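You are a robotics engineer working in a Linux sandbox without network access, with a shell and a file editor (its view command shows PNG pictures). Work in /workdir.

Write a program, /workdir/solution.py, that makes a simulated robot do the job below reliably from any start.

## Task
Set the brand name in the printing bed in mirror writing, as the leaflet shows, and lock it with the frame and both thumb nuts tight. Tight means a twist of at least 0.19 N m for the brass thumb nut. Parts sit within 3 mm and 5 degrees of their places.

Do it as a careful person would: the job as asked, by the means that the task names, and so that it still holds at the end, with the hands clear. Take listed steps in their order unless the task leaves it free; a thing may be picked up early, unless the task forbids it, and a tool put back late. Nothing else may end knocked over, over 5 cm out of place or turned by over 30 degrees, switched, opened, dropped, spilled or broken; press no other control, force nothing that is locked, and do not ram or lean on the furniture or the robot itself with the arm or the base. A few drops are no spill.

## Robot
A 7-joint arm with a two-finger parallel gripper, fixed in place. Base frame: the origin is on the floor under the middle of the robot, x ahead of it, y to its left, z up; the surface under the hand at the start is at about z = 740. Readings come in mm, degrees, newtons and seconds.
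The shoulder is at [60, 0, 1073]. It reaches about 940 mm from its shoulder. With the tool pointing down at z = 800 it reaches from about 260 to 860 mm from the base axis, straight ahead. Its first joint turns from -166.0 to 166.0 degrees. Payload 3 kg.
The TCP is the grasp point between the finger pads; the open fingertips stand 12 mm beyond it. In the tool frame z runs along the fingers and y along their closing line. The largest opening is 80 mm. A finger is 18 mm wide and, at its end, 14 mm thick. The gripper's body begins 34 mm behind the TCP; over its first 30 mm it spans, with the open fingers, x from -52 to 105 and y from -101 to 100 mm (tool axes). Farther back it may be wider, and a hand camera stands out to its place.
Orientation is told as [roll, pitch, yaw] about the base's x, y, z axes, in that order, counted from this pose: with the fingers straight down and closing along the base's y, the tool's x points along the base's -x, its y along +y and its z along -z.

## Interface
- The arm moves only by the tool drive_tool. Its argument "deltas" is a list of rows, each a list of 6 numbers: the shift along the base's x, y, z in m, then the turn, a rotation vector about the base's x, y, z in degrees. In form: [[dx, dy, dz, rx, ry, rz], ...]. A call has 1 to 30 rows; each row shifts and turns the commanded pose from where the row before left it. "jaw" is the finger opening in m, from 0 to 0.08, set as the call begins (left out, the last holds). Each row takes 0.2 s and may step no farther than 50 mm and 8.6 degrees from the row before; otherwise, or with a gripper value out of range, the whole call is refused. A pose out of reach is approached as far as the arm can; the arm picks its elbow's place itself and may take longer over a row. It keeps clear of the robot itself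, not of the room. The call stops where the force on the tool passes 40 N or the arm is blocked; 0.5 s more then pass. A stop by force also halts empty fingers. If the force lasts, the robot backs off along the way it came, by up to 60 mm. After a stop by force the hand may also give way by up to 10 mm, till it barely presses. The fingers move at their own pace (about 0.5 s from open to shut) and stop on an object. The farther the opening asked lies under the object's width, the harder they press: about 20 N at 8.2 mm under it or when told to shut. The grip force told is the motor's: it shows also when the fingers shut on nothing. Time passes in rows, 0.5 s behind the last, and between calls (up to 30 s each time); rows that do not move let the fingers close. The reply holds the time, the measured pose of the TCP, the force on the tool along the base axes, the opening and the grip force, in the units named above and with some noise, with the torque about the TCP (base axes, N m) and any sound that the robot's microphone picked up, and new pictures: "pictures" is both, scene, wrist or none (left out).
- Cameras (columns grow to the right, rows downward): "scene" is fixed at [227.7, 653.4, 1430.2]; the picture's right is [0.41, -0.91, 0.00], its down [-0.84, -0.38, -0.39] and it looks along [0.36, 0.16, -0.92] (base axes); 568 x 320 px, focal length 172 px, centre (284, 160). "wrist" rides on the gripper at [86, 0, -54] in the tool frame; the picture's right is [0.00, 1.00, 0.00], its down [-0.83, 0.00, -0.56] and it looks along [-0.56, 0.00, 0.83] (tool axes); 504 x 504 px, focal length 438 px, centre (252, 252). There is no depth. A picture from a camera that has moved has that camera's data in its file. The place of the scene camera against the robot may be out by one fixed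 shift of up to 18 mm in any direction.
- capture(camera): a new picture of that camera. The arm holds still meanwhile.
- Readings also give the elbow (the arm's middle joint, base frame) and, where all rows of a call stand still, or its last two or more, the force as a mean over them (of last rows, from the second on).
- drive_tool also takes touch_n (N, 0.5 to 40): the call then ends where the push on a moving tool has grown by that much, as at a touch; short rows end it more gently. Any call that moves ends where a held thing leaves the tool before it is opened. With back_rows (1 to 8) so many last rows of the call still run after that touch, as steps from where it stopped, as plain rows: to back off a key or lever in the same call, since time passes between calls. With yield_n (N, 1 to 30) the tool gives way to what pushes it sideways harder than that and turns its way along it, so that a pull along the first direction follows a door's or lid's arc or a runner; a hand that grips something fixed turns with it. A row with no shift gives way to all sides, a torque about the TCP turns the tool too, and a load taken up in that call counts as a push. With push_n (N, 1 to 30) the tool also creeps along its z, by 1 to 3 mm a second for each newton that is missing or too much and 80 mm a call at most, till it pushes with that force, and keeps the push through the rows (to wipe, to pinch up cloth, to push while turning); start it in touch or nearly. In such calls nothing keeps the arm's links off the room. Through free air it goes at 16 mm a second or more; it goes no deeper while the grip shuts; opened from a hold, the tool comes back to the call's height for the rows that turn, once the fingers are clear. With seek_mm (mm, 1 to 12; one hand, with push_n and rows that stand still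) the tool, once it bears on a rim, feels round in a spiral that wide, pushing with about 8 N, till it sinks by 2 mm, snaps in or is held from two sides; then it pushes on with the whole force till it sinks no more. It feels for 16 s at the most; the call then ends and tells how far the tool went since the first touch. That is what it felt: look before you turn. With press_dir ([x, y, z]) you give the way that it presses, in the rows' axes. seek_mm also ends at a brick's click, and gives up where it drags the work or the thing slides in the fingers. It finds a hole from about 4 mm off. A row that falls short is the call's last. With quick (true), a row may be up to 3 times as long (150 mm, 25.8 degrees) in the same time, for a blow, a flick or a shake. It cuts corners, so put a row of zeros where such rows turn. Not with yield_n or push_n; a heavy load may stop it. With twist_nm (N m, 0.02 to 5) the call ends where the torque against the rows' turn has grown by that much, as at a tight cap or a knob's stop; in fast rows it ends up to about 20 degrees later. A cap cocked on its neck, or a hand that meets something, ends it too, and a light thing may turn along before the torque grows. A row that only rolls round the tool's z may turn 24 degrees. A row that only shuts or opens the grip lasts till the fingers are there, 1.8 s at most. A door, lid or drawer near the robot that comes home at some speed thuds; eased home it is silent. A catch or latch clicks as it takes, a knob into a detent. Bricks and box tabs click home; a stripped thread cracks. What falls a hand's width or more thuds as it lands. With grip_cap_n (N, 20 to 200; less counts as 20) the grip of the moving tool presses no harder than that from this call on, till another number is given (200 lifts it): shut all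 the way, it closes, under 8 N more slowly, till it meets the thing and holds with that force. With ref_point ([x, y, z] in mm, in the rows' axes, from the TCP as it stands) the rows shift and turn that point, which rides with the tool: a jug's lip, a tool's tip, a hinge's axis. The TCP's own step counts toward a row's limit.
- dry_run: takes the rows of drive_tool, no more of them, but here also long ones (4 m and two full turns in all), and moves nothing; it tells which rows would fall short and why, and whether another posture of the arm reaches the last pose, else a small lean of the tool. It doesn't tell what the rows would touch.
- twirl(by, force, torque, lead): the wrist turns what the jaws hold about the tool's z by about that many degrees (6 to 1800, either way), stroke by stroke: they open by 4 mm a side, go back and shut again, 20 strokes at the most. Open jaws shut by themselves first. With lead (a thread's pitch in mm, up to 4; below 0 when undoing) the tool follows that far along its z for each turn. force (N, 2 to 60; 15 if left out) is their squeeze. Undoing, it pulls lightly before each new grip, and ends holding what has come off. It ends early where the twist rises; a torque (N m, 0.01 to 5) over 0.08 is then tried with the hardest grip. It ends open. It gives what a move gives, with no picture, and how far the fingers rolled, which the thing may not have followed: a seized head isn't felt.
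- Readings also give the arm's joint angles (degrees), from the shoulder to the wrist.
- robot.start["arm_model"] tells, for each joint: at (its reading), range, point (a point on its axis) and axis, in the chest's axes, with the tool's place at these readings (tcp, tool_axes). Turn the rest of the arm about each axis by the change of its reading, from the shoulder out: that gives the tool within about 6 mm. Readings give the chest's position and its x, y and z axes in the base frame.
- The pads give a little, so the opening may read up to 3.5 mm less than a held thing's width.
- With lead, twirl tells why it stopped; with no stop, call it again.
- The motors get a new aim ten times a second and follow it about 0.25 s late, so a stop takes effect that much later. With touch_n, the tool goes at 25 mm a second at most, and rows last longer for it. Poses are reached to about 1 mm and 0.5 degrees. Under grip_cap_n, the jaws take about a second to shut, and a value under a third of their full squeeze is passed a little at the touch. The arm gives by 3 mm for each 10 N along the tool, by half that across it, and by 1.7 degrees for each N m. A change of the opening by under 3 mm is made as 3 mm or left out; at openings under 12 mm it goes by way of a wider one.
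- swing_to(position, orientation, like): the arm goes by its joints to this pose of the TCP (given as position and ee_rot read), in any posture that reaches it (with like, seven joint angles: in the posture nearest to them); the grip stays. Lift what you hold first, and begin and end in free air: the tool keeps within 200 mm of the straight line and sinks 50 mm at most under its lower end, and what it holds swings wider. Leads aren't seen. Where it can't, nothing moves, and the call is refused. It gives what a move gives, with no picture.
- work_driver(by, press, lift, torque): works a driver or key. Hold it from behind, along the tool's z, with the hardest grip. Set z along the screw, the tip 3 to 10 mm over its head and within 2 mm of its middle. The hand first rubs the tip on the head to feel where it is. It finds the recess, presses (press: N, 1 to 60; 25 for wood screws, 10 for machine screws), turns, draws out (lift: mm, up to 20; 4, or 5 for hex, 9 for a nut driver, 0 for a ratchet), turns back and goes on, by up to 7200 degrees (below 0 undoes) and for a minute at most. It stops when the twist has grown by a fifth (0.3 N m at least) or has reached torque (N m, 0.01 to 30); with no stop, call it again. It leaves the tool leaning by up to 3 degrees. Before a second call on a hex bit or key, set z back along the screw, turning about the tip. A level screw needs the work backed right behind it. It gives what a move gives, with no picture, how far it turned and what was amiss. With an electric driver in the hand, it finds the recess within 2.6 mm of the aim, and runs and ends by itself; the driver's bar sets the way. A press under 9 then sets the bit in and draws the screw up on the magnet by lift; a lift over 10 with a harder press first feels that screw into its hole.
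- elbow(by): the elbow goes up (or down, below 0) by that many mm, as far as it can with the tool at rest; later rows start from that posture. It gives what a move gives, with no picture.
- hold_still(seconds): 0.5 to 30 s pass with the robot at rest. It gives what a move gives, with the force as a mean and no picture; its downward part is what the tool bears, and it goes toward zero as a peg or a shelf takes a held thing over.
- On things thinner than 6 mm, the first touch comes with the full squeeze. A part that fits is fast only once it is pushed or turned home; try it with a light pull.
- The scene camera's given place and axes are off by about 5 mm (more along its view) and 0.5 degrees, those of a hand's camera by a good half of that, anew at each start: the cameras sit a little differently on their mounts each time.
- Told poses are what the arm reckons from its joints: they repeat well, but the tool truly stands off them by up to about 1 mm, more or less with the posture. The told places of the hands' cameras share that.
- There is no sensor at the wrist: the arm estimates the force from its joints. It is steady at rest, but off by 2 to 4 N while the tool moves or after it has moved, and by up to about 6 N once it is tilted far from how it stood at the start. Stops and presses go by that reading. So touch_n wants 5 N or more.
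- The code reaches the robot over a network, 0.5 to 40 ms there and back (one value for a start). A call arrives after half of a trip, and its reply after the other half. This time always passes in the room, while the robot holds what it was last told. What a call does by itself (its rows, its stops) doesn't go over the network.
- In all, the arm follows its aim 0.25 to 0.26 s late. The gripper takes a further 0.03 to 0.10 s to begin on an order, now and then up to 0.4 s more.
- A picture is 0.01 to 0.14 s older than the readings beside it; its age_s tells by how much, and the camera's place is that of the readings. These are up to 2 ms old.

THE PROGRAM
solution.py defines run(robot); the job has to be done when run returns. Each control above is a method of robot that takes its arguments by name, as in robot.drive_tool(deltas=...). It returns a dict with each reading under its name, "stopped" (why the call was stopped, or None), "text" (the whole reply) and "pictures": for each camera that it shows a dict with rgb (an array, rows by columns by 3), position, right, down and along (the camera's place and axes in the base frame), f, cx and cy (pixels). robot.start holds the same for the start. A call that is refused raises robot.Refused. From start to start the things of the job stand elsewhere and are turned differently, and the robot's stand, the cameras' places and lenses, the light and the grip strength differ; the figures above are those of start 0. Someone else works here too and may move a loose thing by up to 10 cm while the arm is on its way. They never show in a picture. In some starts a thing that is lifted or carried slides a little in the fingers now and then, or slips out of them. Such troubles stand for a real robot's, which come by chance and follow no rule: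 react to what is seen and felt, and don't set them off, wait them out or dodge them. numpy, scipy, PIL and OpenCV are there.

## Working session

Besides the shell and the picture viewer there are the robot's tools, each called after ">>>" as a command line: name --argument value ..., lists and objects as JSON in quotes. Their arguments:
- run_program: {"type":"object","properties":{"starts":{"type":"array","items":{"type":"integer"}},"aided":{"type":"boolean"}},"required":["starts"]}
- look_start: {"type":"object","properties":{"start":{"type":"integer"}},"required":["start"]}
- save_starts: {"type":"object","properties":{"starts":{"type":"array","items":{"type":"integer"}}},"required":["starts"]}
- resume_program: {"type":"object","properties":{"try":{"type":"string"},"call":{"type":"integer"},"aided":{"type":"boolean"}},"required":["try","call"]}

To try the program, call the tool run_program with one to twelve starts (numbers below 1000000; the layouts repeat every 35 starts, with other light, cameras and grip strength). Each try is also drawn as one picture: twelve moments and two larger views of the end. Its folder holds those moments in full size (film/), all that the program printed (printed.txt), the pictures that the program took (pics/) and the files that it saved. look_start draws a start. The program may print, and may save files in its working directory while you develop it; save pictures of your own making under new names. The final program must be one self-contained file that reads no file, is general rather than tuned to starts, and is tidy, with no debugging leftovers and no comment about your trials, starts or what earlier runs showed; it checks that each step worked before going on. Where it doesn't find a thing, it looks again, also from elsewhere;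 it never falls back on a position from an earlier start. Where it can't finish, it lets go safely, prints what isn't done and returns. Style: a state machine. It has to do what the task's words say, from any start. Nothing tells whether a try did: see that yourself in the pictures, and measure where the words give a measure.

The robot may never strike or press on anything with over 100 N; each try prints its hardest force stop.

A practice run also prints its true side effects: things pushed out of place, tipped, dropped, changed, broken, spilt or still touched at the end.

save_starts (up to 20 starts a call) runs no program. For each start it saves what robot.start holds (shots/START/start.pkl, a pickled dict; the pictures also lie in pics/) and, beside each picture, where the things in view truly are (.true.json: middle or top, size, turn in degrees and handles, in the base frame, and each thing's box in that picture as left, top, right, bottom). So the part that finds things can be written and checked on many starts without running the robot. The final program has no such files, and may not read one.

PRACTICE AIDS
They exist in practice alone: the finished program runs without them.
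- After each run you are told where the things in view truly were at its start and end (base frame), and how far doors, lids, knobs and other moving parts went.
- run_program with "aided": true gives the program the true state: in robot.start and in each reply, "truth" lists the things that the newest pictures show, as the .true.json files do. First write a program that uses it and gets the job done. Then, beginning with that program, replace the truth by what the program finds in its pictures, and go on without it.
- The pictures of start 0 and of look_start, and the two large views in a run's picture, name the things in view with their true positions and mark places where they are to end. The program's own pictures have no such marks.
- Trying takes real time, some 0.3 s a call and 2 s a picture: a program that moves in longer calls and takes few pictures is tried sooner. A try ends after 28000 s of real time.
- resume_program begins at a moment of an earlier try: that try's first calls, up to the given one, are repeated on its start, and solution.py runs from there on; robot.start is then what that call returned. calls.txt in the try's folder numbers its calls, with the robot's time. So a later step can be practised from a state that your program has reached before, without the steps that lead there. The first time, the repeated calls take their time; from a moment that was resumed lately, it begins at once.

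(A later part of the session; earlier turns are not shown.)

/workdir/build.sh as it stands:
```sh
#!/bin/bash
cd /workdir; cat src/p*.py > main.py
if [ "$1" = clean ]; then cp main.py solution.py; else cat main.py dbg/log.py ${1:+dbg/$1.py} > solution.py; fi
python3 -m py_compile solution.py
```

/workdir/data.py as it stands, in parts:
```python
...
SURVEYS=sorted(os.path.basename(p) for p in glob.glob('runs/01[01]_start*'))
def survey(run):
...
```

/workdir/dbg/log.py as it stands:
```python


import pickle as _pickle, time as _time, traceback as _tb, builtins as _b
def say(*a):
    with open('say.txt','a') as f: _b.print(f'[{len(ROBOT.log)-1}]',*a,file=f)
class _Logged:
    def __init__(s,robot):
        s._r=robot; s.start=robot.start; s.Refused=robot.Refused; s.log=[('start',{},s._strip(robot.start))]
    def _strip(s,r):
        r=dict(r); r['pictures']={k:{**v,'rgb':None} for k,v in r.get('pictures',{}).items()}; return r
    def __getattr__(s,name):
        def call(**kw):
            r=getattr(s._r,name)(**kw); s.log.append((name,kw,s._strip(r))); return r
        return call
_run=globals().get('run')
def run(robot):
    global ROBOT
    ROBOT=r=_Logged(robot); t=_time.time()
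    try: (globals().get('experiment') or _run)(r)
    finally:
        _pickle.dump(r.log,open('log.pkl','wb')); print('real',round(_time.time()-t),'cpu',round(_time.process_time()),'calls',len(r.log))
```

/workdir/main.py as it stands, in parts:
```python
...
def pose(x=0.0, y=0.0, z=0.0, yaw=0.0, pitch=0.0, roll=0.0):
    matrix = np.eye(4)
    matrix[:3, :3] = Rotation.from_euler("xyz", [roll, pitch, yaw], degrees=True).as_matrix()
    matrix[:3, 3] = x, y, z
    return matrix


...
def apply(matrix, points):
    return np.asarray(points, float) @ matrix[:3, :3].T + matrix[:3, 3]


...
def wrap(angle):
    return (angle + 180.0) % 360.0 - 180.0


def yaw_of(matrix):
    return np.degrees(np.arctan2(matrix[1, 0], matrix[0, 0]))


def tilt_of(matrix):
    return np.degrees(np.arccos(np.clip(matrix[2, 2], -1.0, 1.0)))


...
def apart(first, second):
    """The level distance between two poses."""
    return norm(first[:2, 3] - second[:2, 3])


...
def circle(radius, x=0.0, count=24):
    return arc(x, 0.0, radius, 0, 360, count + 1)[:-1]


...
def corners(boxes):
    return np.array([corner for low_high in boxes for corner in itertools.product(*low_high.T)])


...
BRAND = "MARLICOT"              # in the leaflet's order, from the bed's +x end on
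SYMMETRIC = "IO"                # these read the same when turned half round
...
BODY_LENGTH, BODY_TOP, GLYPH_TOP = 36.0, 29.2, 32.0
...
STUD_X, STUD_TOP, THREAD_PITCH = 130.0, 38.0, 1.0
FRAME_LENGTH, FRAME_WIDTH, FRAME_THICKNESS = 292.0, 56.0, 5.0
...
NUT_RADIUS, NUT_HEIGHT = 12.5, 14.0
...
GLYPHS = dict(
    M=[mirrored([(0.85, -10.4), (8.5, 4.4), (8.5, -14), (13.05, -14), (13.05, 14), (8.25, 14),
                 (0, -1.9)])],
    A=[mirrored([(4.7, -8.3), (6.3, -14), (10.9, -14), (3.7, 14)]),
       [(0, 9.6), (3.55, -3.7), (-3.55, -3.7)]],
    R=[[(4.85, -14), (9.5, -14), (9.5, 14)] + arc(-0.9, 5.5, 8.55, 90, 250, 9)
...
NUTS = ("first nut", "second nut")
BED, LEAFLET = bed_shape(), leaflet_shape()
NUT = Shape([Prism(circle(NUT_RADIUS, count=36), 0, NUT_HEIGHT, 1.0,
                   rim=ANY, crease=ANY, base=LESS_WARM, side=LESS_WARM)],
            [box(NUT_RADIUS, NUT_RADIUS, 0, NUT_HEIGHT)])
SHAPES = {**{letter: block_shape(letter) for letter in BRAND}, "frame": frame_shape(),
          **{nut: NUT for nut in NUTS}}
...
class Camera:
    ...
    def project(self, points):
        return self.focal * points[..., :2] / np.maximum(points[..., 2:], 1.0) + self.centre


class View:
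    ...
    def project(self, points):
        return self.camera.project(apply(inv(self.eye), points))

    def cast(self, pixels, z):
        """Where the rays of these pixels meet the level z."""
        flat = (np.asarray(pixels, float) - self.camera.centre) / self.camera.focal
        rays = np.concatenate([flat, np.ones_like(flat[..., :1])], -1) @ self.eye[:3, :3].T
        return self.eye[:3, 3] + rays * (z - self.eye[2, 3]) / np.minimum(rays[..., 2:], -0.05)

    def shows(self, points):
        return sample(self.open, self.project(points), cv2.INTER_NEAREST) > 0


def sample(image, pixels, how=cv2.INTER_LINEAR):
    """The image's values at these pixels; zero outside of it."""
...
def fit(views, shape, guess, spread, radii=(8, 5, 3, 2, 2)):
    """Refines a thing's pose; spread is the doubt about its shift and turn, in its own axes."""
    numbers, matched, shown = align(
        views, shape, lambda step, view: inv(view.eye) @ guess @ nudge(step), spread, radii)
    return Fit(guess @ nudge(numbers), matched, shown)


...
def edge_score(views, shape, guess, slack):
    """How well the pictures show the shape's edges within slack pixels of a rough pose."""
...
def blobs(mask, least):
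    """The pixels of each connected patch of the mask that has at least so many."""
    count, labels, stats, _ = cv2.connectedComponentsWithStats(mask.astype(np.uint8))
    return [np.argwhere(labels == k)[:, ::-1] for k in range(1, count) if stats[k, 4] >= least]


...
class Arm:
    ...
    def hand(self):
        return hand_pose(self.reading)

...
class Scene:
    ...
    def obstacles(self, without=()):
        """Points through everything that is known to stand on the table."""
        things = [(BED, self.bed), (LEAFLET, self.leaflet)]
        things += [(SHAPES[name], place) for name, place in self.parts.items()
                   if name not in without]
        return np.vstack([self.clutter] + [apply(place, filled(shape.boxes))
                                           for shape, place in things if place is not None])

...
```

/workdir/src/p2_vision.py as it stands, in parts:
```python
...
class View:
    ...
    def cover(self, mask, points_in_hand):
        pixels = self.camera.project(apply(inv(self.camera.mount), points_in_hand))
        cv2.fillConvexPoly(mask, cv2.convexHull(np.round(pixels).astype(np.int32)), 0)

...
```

View /workdir/v/a.png

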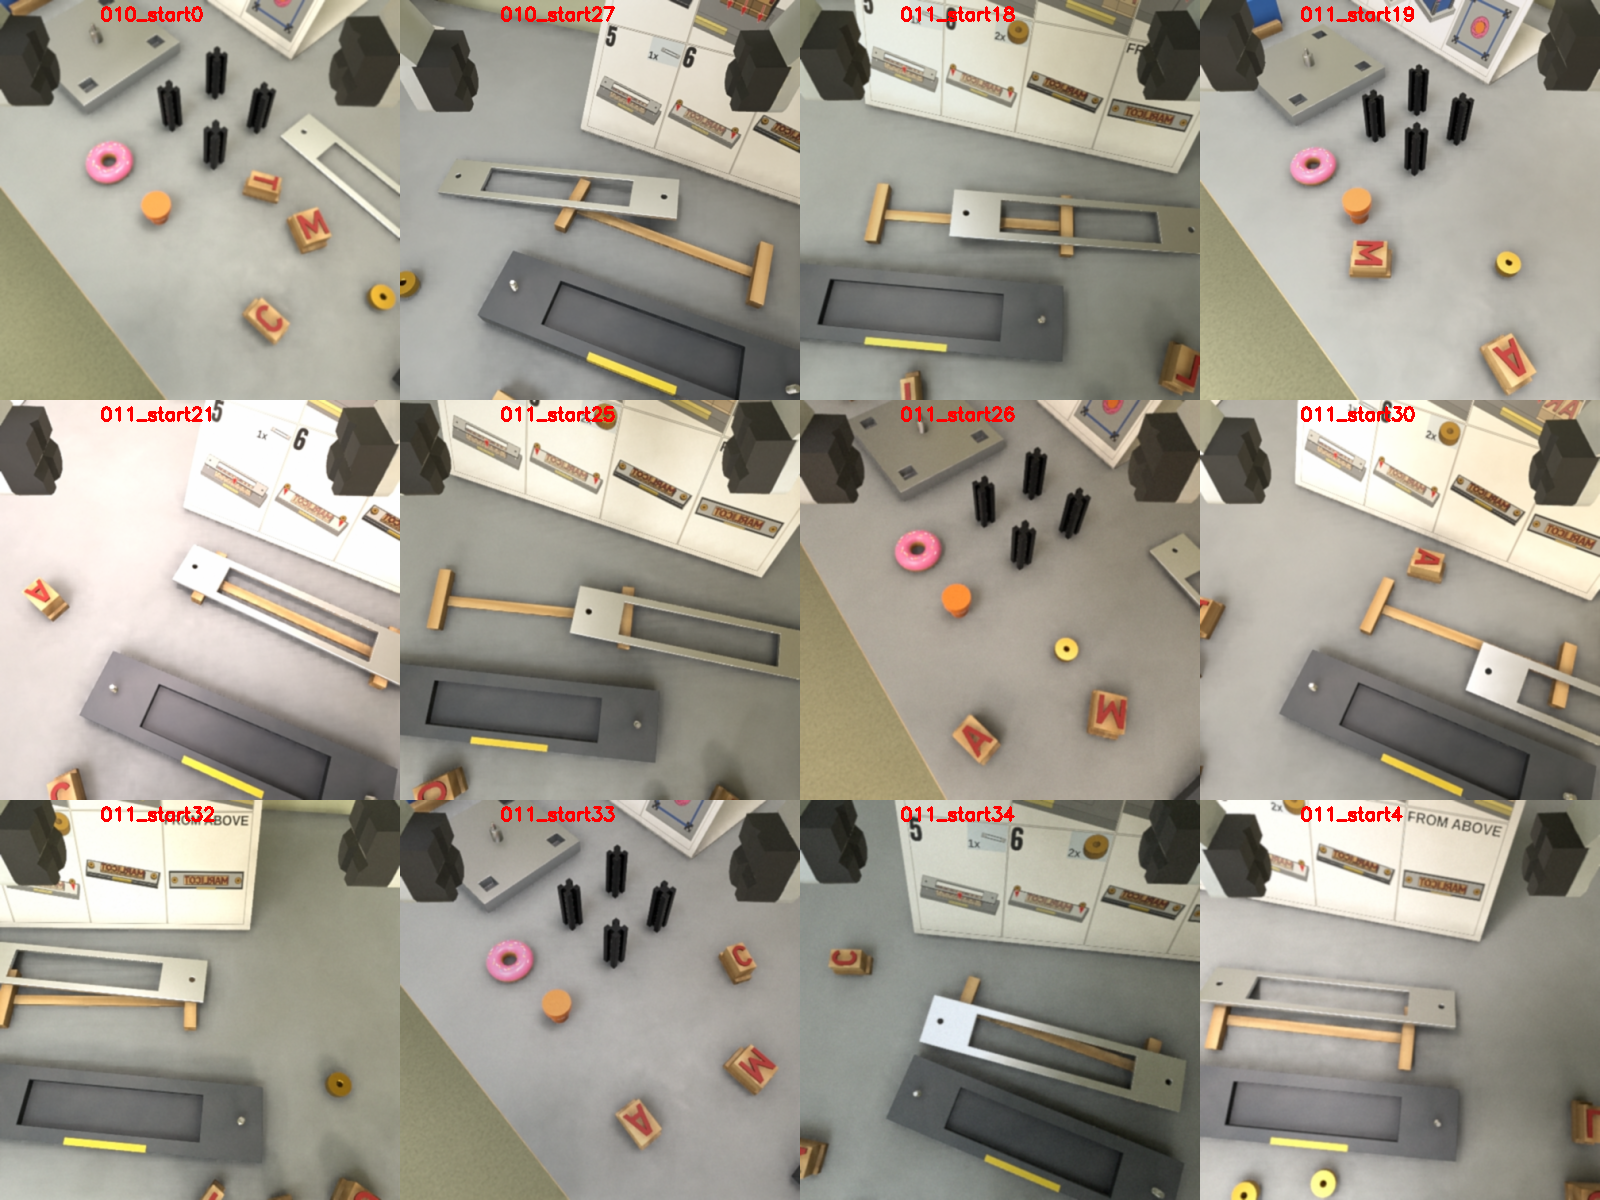

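```bash
cd /workdir; cat >> src/p3_find.py <<'EOF'
PATCH = np.stack(np.meshgrid(*[np.arange(-22.0, 23.0)] * 2), -1)


def unit_pattern(patch):
    pattern = cv2.GaussianBlur(patch.astype(np.float32), (0, 0), 1.0).ravel()
    return (pattern - pattern.mean()) / (norm(pattern - pattern.mean()) + 1e-9)


def glyph_templates():
    """Each letter at each turn, about its centroid: (letter, yaw, centroid) and the patterns."""
    keys, patterns = [], []
    for letter, loops in GLYPHS.items():
        drawing = np.zeros((400, 400), np.uint8)
        cv2.fillPoly(drawing, [np.int32(np.array(loop) * 10 + 200) for loop in loops], 1)
        centroid = np.argwhere(drawing).mean(0)[::-1] / 10 - 20
        for yaw in range(0, 180 if letter in SYMMETRIC else 360, 6):
            points = PATCH @ pose(yaw=yaw)[:2, :2] + centroid
            keys.append((letter, yaw, centroid))
            patterns.append(unit_pattern(sample(drawing, points * 10 + 200)))
    return keys, np.array(patterns)


GLYPH_KEYS, GLYPH_PATTERNS = glyph_templates()


def find_blocks(view, table):
    """The upright letter blocks in the view, as (letter, fit)."""
    red = (view.rgb @ np.float32([1, -2, 1]) > 0.2 * view.rgb.sum(-1) + 5) & (view.open > 0)
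    face = (BODY_TOP + GLYPH_TOP) / 2
    found = []
    for pixels in blobs(red, 50):
        points = view.cast(pixels, table + face)
        if not 22 < max(cv2.minAreaRect(points[:, :2].astype(np.float32))[1]) < 45:
            continue
        alone = np.zeros(red.shape, np.float32)
        alone[pixels[:, 1], pixels[:, 0]] = 1
        middle = points.mean(0)
        patch = sample(alone, view.project(middle + np.dstack([PATCH, 0 * PATCH[..., 0]])))
        likeness = GLYPH_PATTERNS @ unit_pattern(patch)
        if likeness.max() > 0.7:
            letter, yaw, centroid = GLYPH_KEYS[np.argmax(likeness)]
            guess = pose(*middle[:2], table, yaw) @ pose(*-centroid)
            found.append((letter, fit([view], SHAPES[letter], guess, (3, 3, 0.3, 0, 0, 5),
                                      (5, 3, 2, 2))))
    return [(letter, best) for letter, best in found if best.matched > 0.5 and best.shown > 0.7]


def dark_holes(view, z):
    """Small dark spots on a plain ground at about this level, as (point, colour of the ground)."""
    middle = view.cast(view.camera.centre, z)
    steps = np.arange(-320.0, 321.0)
    points = middle + np.dstack([*np.meshgrid(steps, steps), np.zeros((len(steps),) * 2)])
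    pixels = view.project(points).astype(np.float32)
    level = cv2.remap(view.rgb, pixels, None, cv2.INTER_LINEAR)
    radius = norm(PATCH[12:-12, 12:-12], axis=-1)
    core, ring = radius < 2.5, (radius > 6) & (radius < 9.5)
    grey = level.mean(-1)
    depth = 1 - (cv2.filter2D(grey, -1, core / core.sum()) + 8) / (
        cv2.erode(grey, ring.astype(np.uint8)) + 8)
    ground = cv2.filter2D(level, -1, ring / ring.sum())
    peaks = (depth > 0.15) & (depth == cv2.dilate(depth, np.ones((13, 13))))
    return [(point, colour) for point, colour in zip(points[peaks], ground[peaks])
            if view.shows(point)]


def brassy(colour):
    red, green, blue = colour
    return green - blue > 0.08 * green + 10 and green > 0.6 * red


def find_nuts(view, z):
    """The nuts that lie flat on this level."""
    fits = [fit([view], NUT, pose(*point[:2], z), (3, 3, 0.3, 0, 0, 0), (5, 3, 2, 2))
            for point, colour in dark_holes(view, z + NUT_HEIGHT - 1) if brassy(colour)]
    return [found for found in fits if found.matched > 0.6 and found.shown > 0.7]


def find_frame(views, table):
    """The frame, found by its two holes; it may lie flat, askew or on something."""
    level = table + 15
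    holes = []
    for point, colour in itertools.chain(*(dark_holes(view, level) for view in views)):
        if not brassy(colour) and all(norm(point - other) > 4 for other in holes):
            holes.append(point)
    guesses = []
    for first, second in itertools.combinations(holes, 2):
        if abs(norm(second - first) - 2 * STUD_X) < 15:
            yaw = np.degrees(np.arctan2(*(second - first)[1::-1]))
            guesses += [pose(*(first + second) / 2, yaw, 0, roll) @ pose(z=-FRAME_THICKNESS)
                        for roll in (-30, -15, 0, 15, 30)]
    guesses.sort(key=lambda guess: -edge_score(views, SHAPES["frame"], guess, 5))
    fits = [fit(views, SHAPES["frame"], guess, (8, 8, 10, 12, 4, 3), (10, 8, 6, 4, 3, 2, 2))
            for guess in guesses[:5]]
    return max(fits, key=lambda found: found.matched, default=None)


EOF
./build.sh; cat > t_det.py <<'EOF'
from data import *
import time,sys
def near(T,p,name):
    c=[t for t in T if name in t['name']]
    if not c: return 999,None
    t=min(c,key=lambda t:norm(np.array(t['centre'][:2])-p[:2,3])); return norm(np.array(t['centre'][:2])-p[:2,3]),t
for run in SURVEYS:
    d=survey(run); T=d['truth']; t0=time.time(); C=Counter(); errs=[];ms=[];bad=[]; nm=[]; N=Counter()
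    for k,v in enumerate(d['views']):
        for l,f in find_blocks(v,d['table']):
            e,t=near(T,f.pose,f'letter {l.lower()} ')
            ye=abs(wrap(yaw_of(f.pose)-t['yaw'])) if t else 99
            if l in SYMMETRIC: ye=min(ye,180-ye)
            if e>4 or ye>5: bad.append((k,l,round(e),round(ye),round(f.matched,2)))
            else: C[l]+=1; errs.append((e,ye)); ms.append(f.matched)
        for f in find_nuts(v,d['table']):
            e,t=near(T,f.pose,'nut')
            if e>4: bad.append((k,'nut',round(e),round(f.matched,2)))
            else: N[tuple(t['centre'])]+=1; nm.append(f.matched)
    t1=time.time(); f=find_frame(d['views'],d['table']); e,t=near(T,f.pose,'locking') if f else (0,None)
    print(run[4:],''.join(f'{l}{C[l]}' for l in BRAND),np.max(errs,0).round(1),'m%.2f'%min(ms),'nuts',list(N.values()),'%.2f'%min(nm),bad,'| frame',f and (round(e,1),round(apply(f.pose,[0,0,2.5])[2]-t['centre'][2],1),round(tilt_of(f.pose),1),t['tilt'],round(f.matched,2)),'%.1f %.1f'%(t1-t0,time.time()-t1))
EOF
python3 t_det.py | sed 's/np.float64//g'
```

```text
Traceback (most recent call last):
  File "/workdir/t_det.py", line 16, in <module>
    for f in find_nuts(v,d['table']):
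             ~~~~~~~~~^^^^^^^^^^^^^^
  File "/workdir/main.py", line 578, in find_nuts
    for point, colour in dark_holes(view, z + NUT_HEIGHT - 1) if brassy(colour)]
                         ~~~~~~~~~~^^^^^^^^^^^^^^^^^^^^^^^^^^
  File "/workdir/main.py", line 567, in dark_holes
    if view.shows(point)]
       ~~~~~~~~~~^^^^^^^
  File "/workdir/main.py", line 338, in shows
    return sample(self.open, self.project(points), cv2.INTER_NEAREST) > 0
           ~~~~~~^^^^^^^^^^^^^^^^^^^^^^^^^^^^^^^^^^^^^^^^^^^^^^^^^^^^
  File "/workdir/main.py", line 347, in sample
    return values[:len(flat)].reshape(*np.shape(pixels)[:-1], *image.shape[2:])
           ~~~~~~~~~~~~~~~~~~~~~~~~~~^^^^^^^^^^^^^^^^^^^^^^^^^^^^^^^^^^^^^^^^^^
TypeError: reshape() takes exactly 1 argument (0 given)
```

```bash
cd /workdir; sed -i 's/reshape(\*np.shape(pixels)\[:-1\], \*image.shape\[2:\])/reshape(np.shape(pixels)[:-1] + image.shape[2:])/' src/p2_vision.py; ./build.sh; python3 t_det.py | sed 's/np.float64//g'
```

```text
start0 M4A3R3L2I3C4O3T4 [2.1 1.6] m0.77 nuts [5, 4] 0.63 [] | frame ((1.1), (0.2), (0.4), 0, (0.92)) 1.2 1.7
start27 M2A3R2L2I3C2O4T4 [1.1 1.4] m0.85 nuts [4, 4] 0.71 [] | frame ((0.8), (-1.9), (4.7), 5, (0.9)) 1.2 1.6
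start18 M3A2R3L4I2C5O2T2 [2.4 1.8] m0.84 nuts [3, 2] 0.70 [] | frame None 1.1 0.8
start19 M2A3R4L3I2C2O3T2 [1.3 0.8] m0.83 nuts [5, 3] 0.62 [] | frame ((1.0), (0.2), (17.8), 17, (0.92)) 1.1 1.5
start21 M3A6R3L2I2C3O2T3 [1.8 1.6] m0.76 nuts [2, 4] 0.70 [] | frame ((0.5), (0.6), (0.4), 0, (0.87)) 1.1 1.4
start25 M3A5R2L2I2C2O3T3 [2.3 1.2] m0.81 nuts [2, 3] 0.64 [(5, 'I', 205, 57, (0.61)), (6, 'L', 303, 57, (0.6))] | frame None 1.1 0.8
start26 M4A2R4L4I3C3O2T3 [1.7 2. ] m0.85 nuts [4, 2] 0.75 [] | frame ((192.8), (2.1), (12.5), 4, (0.29)) 1.2 1.3
start30 M3A5R4L3I2C2O2T5 [2.7 1.9] m0.77 nuts [3, 2] 0.80 [] | frame ((1.6), (1.6), (18.5), 17, (0.94)) 1.1 1.3
start32 M4A5R2L3I3C2O3T4 [0.9 0.8] m0.78 nuts [5, 4] 0.66 [] | frame ((0.5), (1.0), (0.2), 0, (0.89)) 1.2 1.4
start33 M6A4R2L2I4C4O3T3 [2.  1.4] m0.80 nuts [2, 4] 0.77 [(6, 'L', 103, 144, (0.67))] | frame ((0.9), (0.2), (17.7), 17, (0.83)) 1.1 1.5
start34 M3A4R3L3I3C5O3T2 [1.4 1.4] m0.79 nuts [2, 3] 0.66 [(0, 'L', 404, 167, (0.72)), (8, 'I', 569, 39, (0.52))] | frame ((0.7), (1.1), (1.8), 0, (0.96)) 1.1 1.5
start4 M4A2R3L3I2C5O2T2 [2.2 4.3] m0.69 nuts [1, 2] 0.79 [] | frame ((1.4), (0.2), (28.9), 29, (0.67)) 1.1 1.5
start6 M4A4R2L3I4C2O4T3 [1.9 1.3] m0.77 nuts [3, 4] 0.68 [] | frame ((1.4), (-0.3), (17.9), 17, (0.94)) 1.1 1.4
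start9 M3A4R4L3I2C4O2T3 [2.  0.8] m0.84 nuts [6, 4] 0.68 [] | frame ((0.3), (0.2), (17.2), 17, (0.88)) 1.1 1.5
```

```bash
cd /workdir; python3 - <<'EOF'
from data import *
ims=[]
for run in ['011_start18','011_start25','011_start26','011_start4']:
    d=survey(run); t=[t for t in d['truth'] if 'locking' in t['name']][0]; P=pose(*t['centre'],t['yaw'])
    row=[]
    for s in (-1,1):
        h=apply(P,[s*130,0,0]); n=0
        for k,v in enumerate(d['views']):
            if v.shows(h) and n<4:
                u=v.project(h); row.append(cv2.resize(cv2.getRectSubPix(v.rgb,(60,60),tuple(map(float,u))),(180,180),interpolation=cv2.INTER_CUBIC)); n+=1
                print(run,s,k,[(np.round(p-h).tolist(),c.round().tolist()) for p,c in dark_holes(v,755) if norm(p-h)<25])
    ims.append(np.hstack(row+[row[0]*0]*(8-len(row))))
cv2.imwrite('v/a.png',np.vstack(ims)[:,:,::-1])
EOF
```

```text
011_start18 -1 2 [([9.0, 4.0, -1.0], [150.0, 149.0, 130.0])]
011_start18 -1 3 [([7.0, 8.0, -1.0], [190.0, 189.0, 172.0])]
011_start18 -1 5 [([-1.0, 10.0, -1.0], [238.0, 245.0, 249.0])]
011_start18 -1 6 [([3.0, 6.0, -1.0], [217.0, 216.0, 205.0])]
011_start18 1 4 [([-4.0, -1.0, -1.0], [132.0, 131.0, 107.0])]
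011_start18 1 5 [([-4.0, 1.0, -1.0], [135.0, 133.0, 109.0])]
011_start18 1 6 [([-5.0, 1.0, -1.0], [118.0, 113.0, 90.0])]
011_start25 -1 4 [([-5.0, -2.0, 3.0], [152.0, 146.0, 115.0])]
011_start25 -1 5 [([-3.0, 0.0, 3.0], [139.0, 132.0, 106.0])]
011_start25 1 2 [([5.0, 4.0, 3.0], [164.0, 158.0, 132.0])]
011_start25 1 3 [([3.0, 4.0, 3.0], [186.0, 180.0, 154.0])]
011_start25 1 5 [([-1.0, 3.0, 3.0], [235.0, 235.0, 228.0])]
011_start25 1 6 [([1.0, 1.0, 3.0], [211.0, 205.0, 186.0])]
011_start26 -1 2 [([19.0, -7.0, 3.0], [144.0, 126.0, 102.0]), ([3.0, 5.0, 3.0], [189.0, 176.0, 152.0])]
011_start26 -1 3 [([17.0, -7.0, 3.0], [111.0, 95.0, 76.0]), ([-0.0, 7.0, 3.0], [161.0, 151.0, 128.0])]
011_start26 -1 6 [([21.0, -4.0, 3.0], [123.0, 106.0, 86.0]), ([-2.0, 5.0, 3.0], [190.0, 177.0, 157.0])]
011_start26 -1 7 [([0.0, 3.0, 3.0], [222.0, 207.0, 191.0])]
011_start26 1 0 [([-4.0, -7.0, 3.0], [167.0, 157.0, 128.0])]
011_start26 1 1 [([-3.0, -6.0, 3.0], [163.0, 153.0, 126.0])]
011_start26 1 8 [([-1.0, -7.0, 3.0], [174.0, 163.0, 137.0])]
011_start26 1 9 [([-3.0, -5.0, 3.0], [183.0, 172.0, 144.0])]
011_start4 -1 3 [([3.0, 3.0, -1.0], [145.0, 139.0, 129.0])]
011_start4 -1 4 [([2.0, 5.0, -1.0], [161.0, 156.0, 146.0])]
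011_start4 -1 5 [([1.0, 3.0, -1.0], [180.0, 174.0, 161.0])]
011_start4 -1 6 [([1.0, 2.0, -1.0], [175.0, 168.0, 154.0])]
011_start4 1 1 [([2.0, 2.0, -1.0], [174.0, 168.0, 158.0])]
011_start4 1 2 [([1.0, 2.0, -1.0], [176.0, 171.0, 161.0])]
011_start4 1 6 [([-1.0, 4.0, -1.0], [196.0, 191.0, 175.0])]
011_start4 1 7 [([1.0, 3.0, -1.0], [178.0, 172.0, 161.0])][ WARN:0@3.440] global loadsave.cpp:1063 imwrite_ Unsupported depth image for selected encoder is fallbacked to CV_8U.
```

View /workdir/v/a.png

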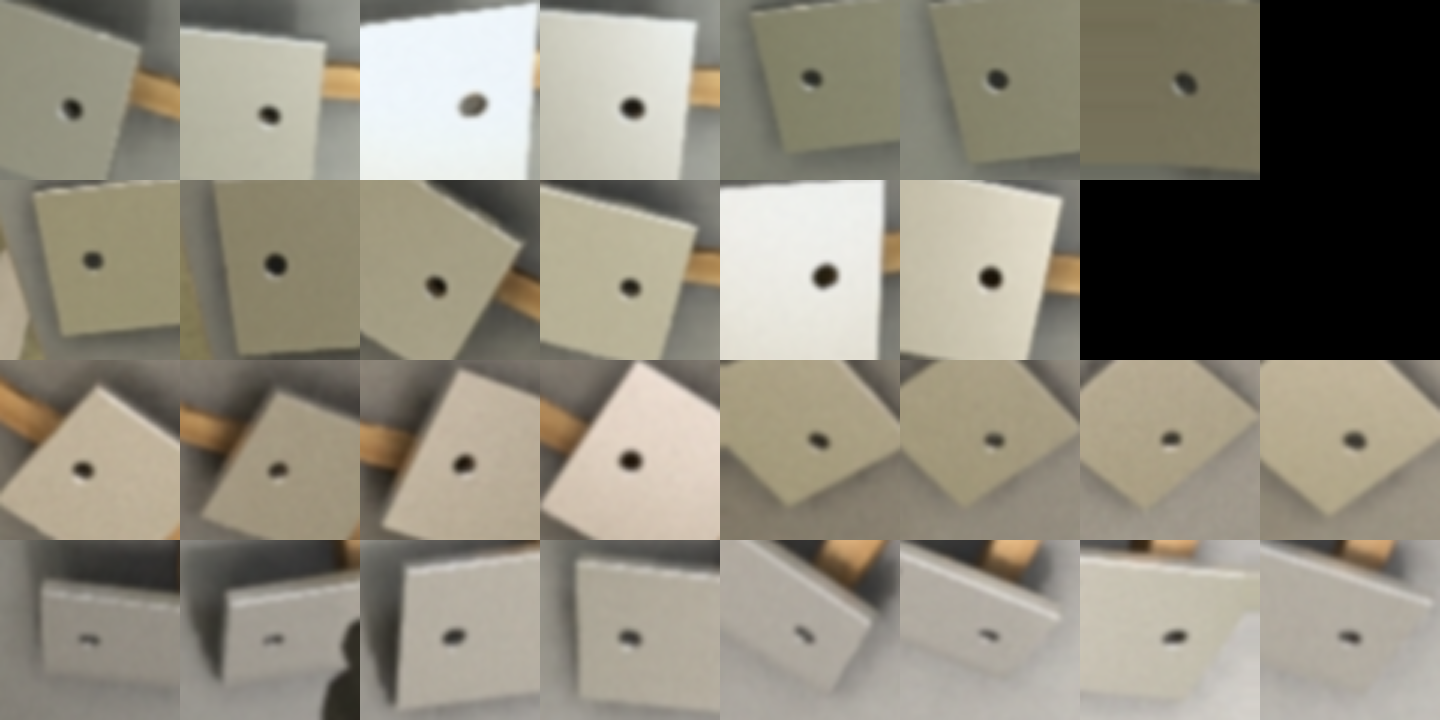

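```bash
cd /workdir; python3 - <<'EOF'
s=open('src/p3_find.py').read()
s=s.replace("""    for point, colour in itertools.chain(*(dark_holes(view, level) for view in views)):
        if not brassy(colour) and all(norm(point - other) > 4 for other in holes):""","""    for point, _ in itertools.chain(*(dark_holes(view, level) for view in views)):
        if all(norm(point - other) > 4 for other in holes):""")
s=s.replace("""    red = (view.rgb @ np.float32([1, -2, 1]) > 0.2 * view.rgb.sum(-1) + 5) & (view.open > 0)
""","""    red = view.rgb @ np.float32([1, -2, 1]) > 0.2 * view.rgb.sum(-1) + 5
""").replace("for pixels in blobs(red, 50):","for pixels in whole_blobs(red, view, 50):")
s=s.replace("""    return max(fits, key=lambda found: found.matched, default=None)

""","""    return max(fits, key=lambda found: found.matched, default=None)


def find_clutter(views, known, middle):
    \"\"\"Points through whatever else stands on the table, carved out by the views.

    known holds (shape, pose) of the things that are accounted for.
    \"\"\"
    steps = np.arange(-700.0, 701.0, 5.0)
    cells = middle + np.dstack([*np.meshgrid(steps, steps), np.zeros((len(steps),) * 2)])
    votes = []
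    for view in views:
        told = view.open.copy()
        for shape, place in known:
            for part in shape.boxes:
                view.cover(told, apply(inv(view.hand) @ place, corners([part + [[-5], [5]]])))
        shade = np.log(view.rgb + 10)
        shade -= np.median(shade[told > 0], axis=0)
        light = shade.mean(-1)
        plain = (norm(shade - light[..., None], axis=-1) < 0.15) & (light > -0.8)
        vote = np.where(plain & (told > 0), -100, 0).astype(np.float32)
        for pixels in whole_blobs(~plain & (told > 0), view, 20):
            vote[pixels[:, 1], pixels[:, 0]] = 1
        votes.append(vote)
    points, under = [], np.ones(cells.shape[:2], np.uint8)
    for height in range(4, 125, 10):
        level = cells + [0, 0, height]
        taken = under.astype(bool) & (sum(sample(vote, view.project(level), cv2.INTER_NEAREST)
                                          for view, vote in zip(views, votes)) >= 2)
        points.append(level[taken])
        under = cv2.dilate(taken.astype(np.uint8), np.ones((3, 3)))
    return np.vstack(points)

""")
open('src/p3_find.py','w').write(s)
s=open('src/p2_vision.py').read()
s=s.rstrip('\n')+'''


def whole_blobs(mask, view, least):
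    """Those blobs that are cut off neither by the picture's border nor by the hand."""
    inner = cv2.erode(view.open, np.ones((3, 3)))
    return [pixels for pixels in blobs(mask & (view.open > 0), least)
            if inner[pixels[:, 1], pixels[:, 0]].all()]


'''
open('src/p2_vision.py','w').write(s)
EOF
./build.sh; python3 t_det.py | sed 's/np.float64//g'
cat >> data.py <<'EOF'
def scene_of(d):
    sc=Scene(d['table']); sc.bed=d['bed']; sc.leaflet=d['leaflet']; best={}; nuts=[]
    for v in d['views']:
        for l,f in find_blocks(v,sc.table):
            if l not in best or f.matched>best[l].matched: best[l]=f
        for f in find_nuts(v,sc.table):
            if all(apart(f.pose,n)>10 for n in nuts): nuts.append(f.pose)
    sc.parts={l:f.pose for l,f in best.items()}; sc.parts.update(zip(NUTS,nuts)); sc.parts['frame']=find_frame(d['views'],sc.table).pose
    return sc
EOF
python3 - <<'EOF'
from data import *
import time
ims=[]
for run in SURVEYS:
    d=survey(run); sc=scene_of(d); t=time.time()
    sc.clutter=find_clutter(d['views'],[(BED,sc.bed),(LEAFLET,sc.leaflet)]+[(SHAPES[n],p) for n,p in sc.parts.items()],sc.bed[:3,3]); t=time.time()-t
    pickle.dump((sc.table,sc.bed,sc.leaflet,sc.parts,sc.clutter),open(f'v/{run}_scene.pkl','wb'))
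    im=np.zeros((280,520,3),np.uint8)
    for P,grey in ((sc.obstacles(),1),(sc.clutter,0)):
        P=apply(inv(sc.bed),P); P=P[np.argsort(P[:,2])]
        for x,y,z in P:
            c=(90,90,90) if grey else cv2.applyColorMap(np.uint8([[min(z*3,255)]]),cv2.COLORMAP_JET)[0,0].tolist()
            cv2.circle(im,(int(x/2+320),int(160-y/2)),1,c,-1)
    cv2.putText(im,f'{run} {t:.1f}',(5,15),0,.5,(255,255,255)); ims.append(im)
ims.append(ims[0]*0)
cv2.imwrite('v/a.png',np.vstack([np.hstack(ims[i:i+3]) for i in range(0,15,3)]))
EOF
```

```text
start0 M4A3R3L2I3C4O3T4 [2.1 1.6] m0.77 nuts [5, 4] 0.63 [] | frame ((1.1), (0.2), (0.4), 0, (0.92)) 1.2 1.6
start27 M2A3R2L2I3C2O4T4 [1.1 1.4] m0.85 nuts [4, 4] 0.71 [] | frame ((0.8), (-1.9), (4.7), 5, (0.9)) 1.1 1.6
start18 M3A2R3L3I2C5O2T2 [2.4 1.8] m0.84 nuts [3, 2] 0.70 [] | frame ((0.5), (1.3), (4.7), 5, (0.94)) 1.1 1.7
start19 M2A3R4L2I2C2O3T2 [1.3 0.8] m0.83 nuts [5, 3] 0.62 [] | frame ((1.0), (0.2), (17.8), 17, (0.92)) 1.1 1.6
start21 M2A6R3L2I2C2O2T3 [1.8 0.8] m0.76 nuts [2, 4] 0.70 [] | frame ((0.5), (0.6), (0.4), 0, (0.87)) 1.1 1.4
start25 M3A5R2L2I2C2O3T3 [2.3 1.2] m0.81 nuts [2, 3] 0.64 [] | frame ((0.8), (-0.0), (3.4), 4, (0.94)) 1.0 1.3
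start26 M4A2R4L4I3C3O2T3 [1.7 2. ] m0.85 nuts [4, 2] 0.75 [] | frame ((0.5), (0.8), (3.6), 4, (0.85)) 1.1 2.0
start30 M3A4R4L2I2C2O2T5 [2.7 1.9] m0.77 nuts [3, 2] 0.80 [] | frame ((1.6), (1.6), (18.5), 17, (0.94)) 1.1 1.3
start32 M4A5R2L3I3C2O2T4 [0.9 0.8] m0.78 nuts [5, 4] 0.66 [] | frame ((0.5), (1.0), (0.2), 0, (0.89)) 1.1 1.4
start33 M5A3R2L2I4C4O3T3 [1.5 1.4] m0.80 nuts [2, 4] 0.77 [] | frame ((0.9), (0.2), (17.7), 17, (0.83)) 1.1 1.6
start34 M2A4R2L3I2C5O2T2 [1.3 1.4] m0.79 nuts [2, 3] 0.66 [] | frame ((0.7), (1.1), (1.8), 0, (0.96)) 1.1 1.7
start4 M3A2R2L2I2C3O2T2 [2.2 3. ] m0.69 nuts [1, 2] 0.79 [] | frame ((1.4), (0.2), (28.9), 29, (0.67)) 1.0 1.7
start6 M4A4R2L3I4C2O4T2 [1.9 1.3] m0.77 nuts [3, 4] 0.68 [] | frame ((1.4), (-0.3), (17.9), 17, (0.94)) 1.1 1.6
start9 M3A4R4L3I2C4O2T3 [2.  0.8] m0.84 nuts [6, 4] 0.68 [] | frame ((0.3), (0.2), (17.2), 17, (0.88)) 1.1 1.6
```

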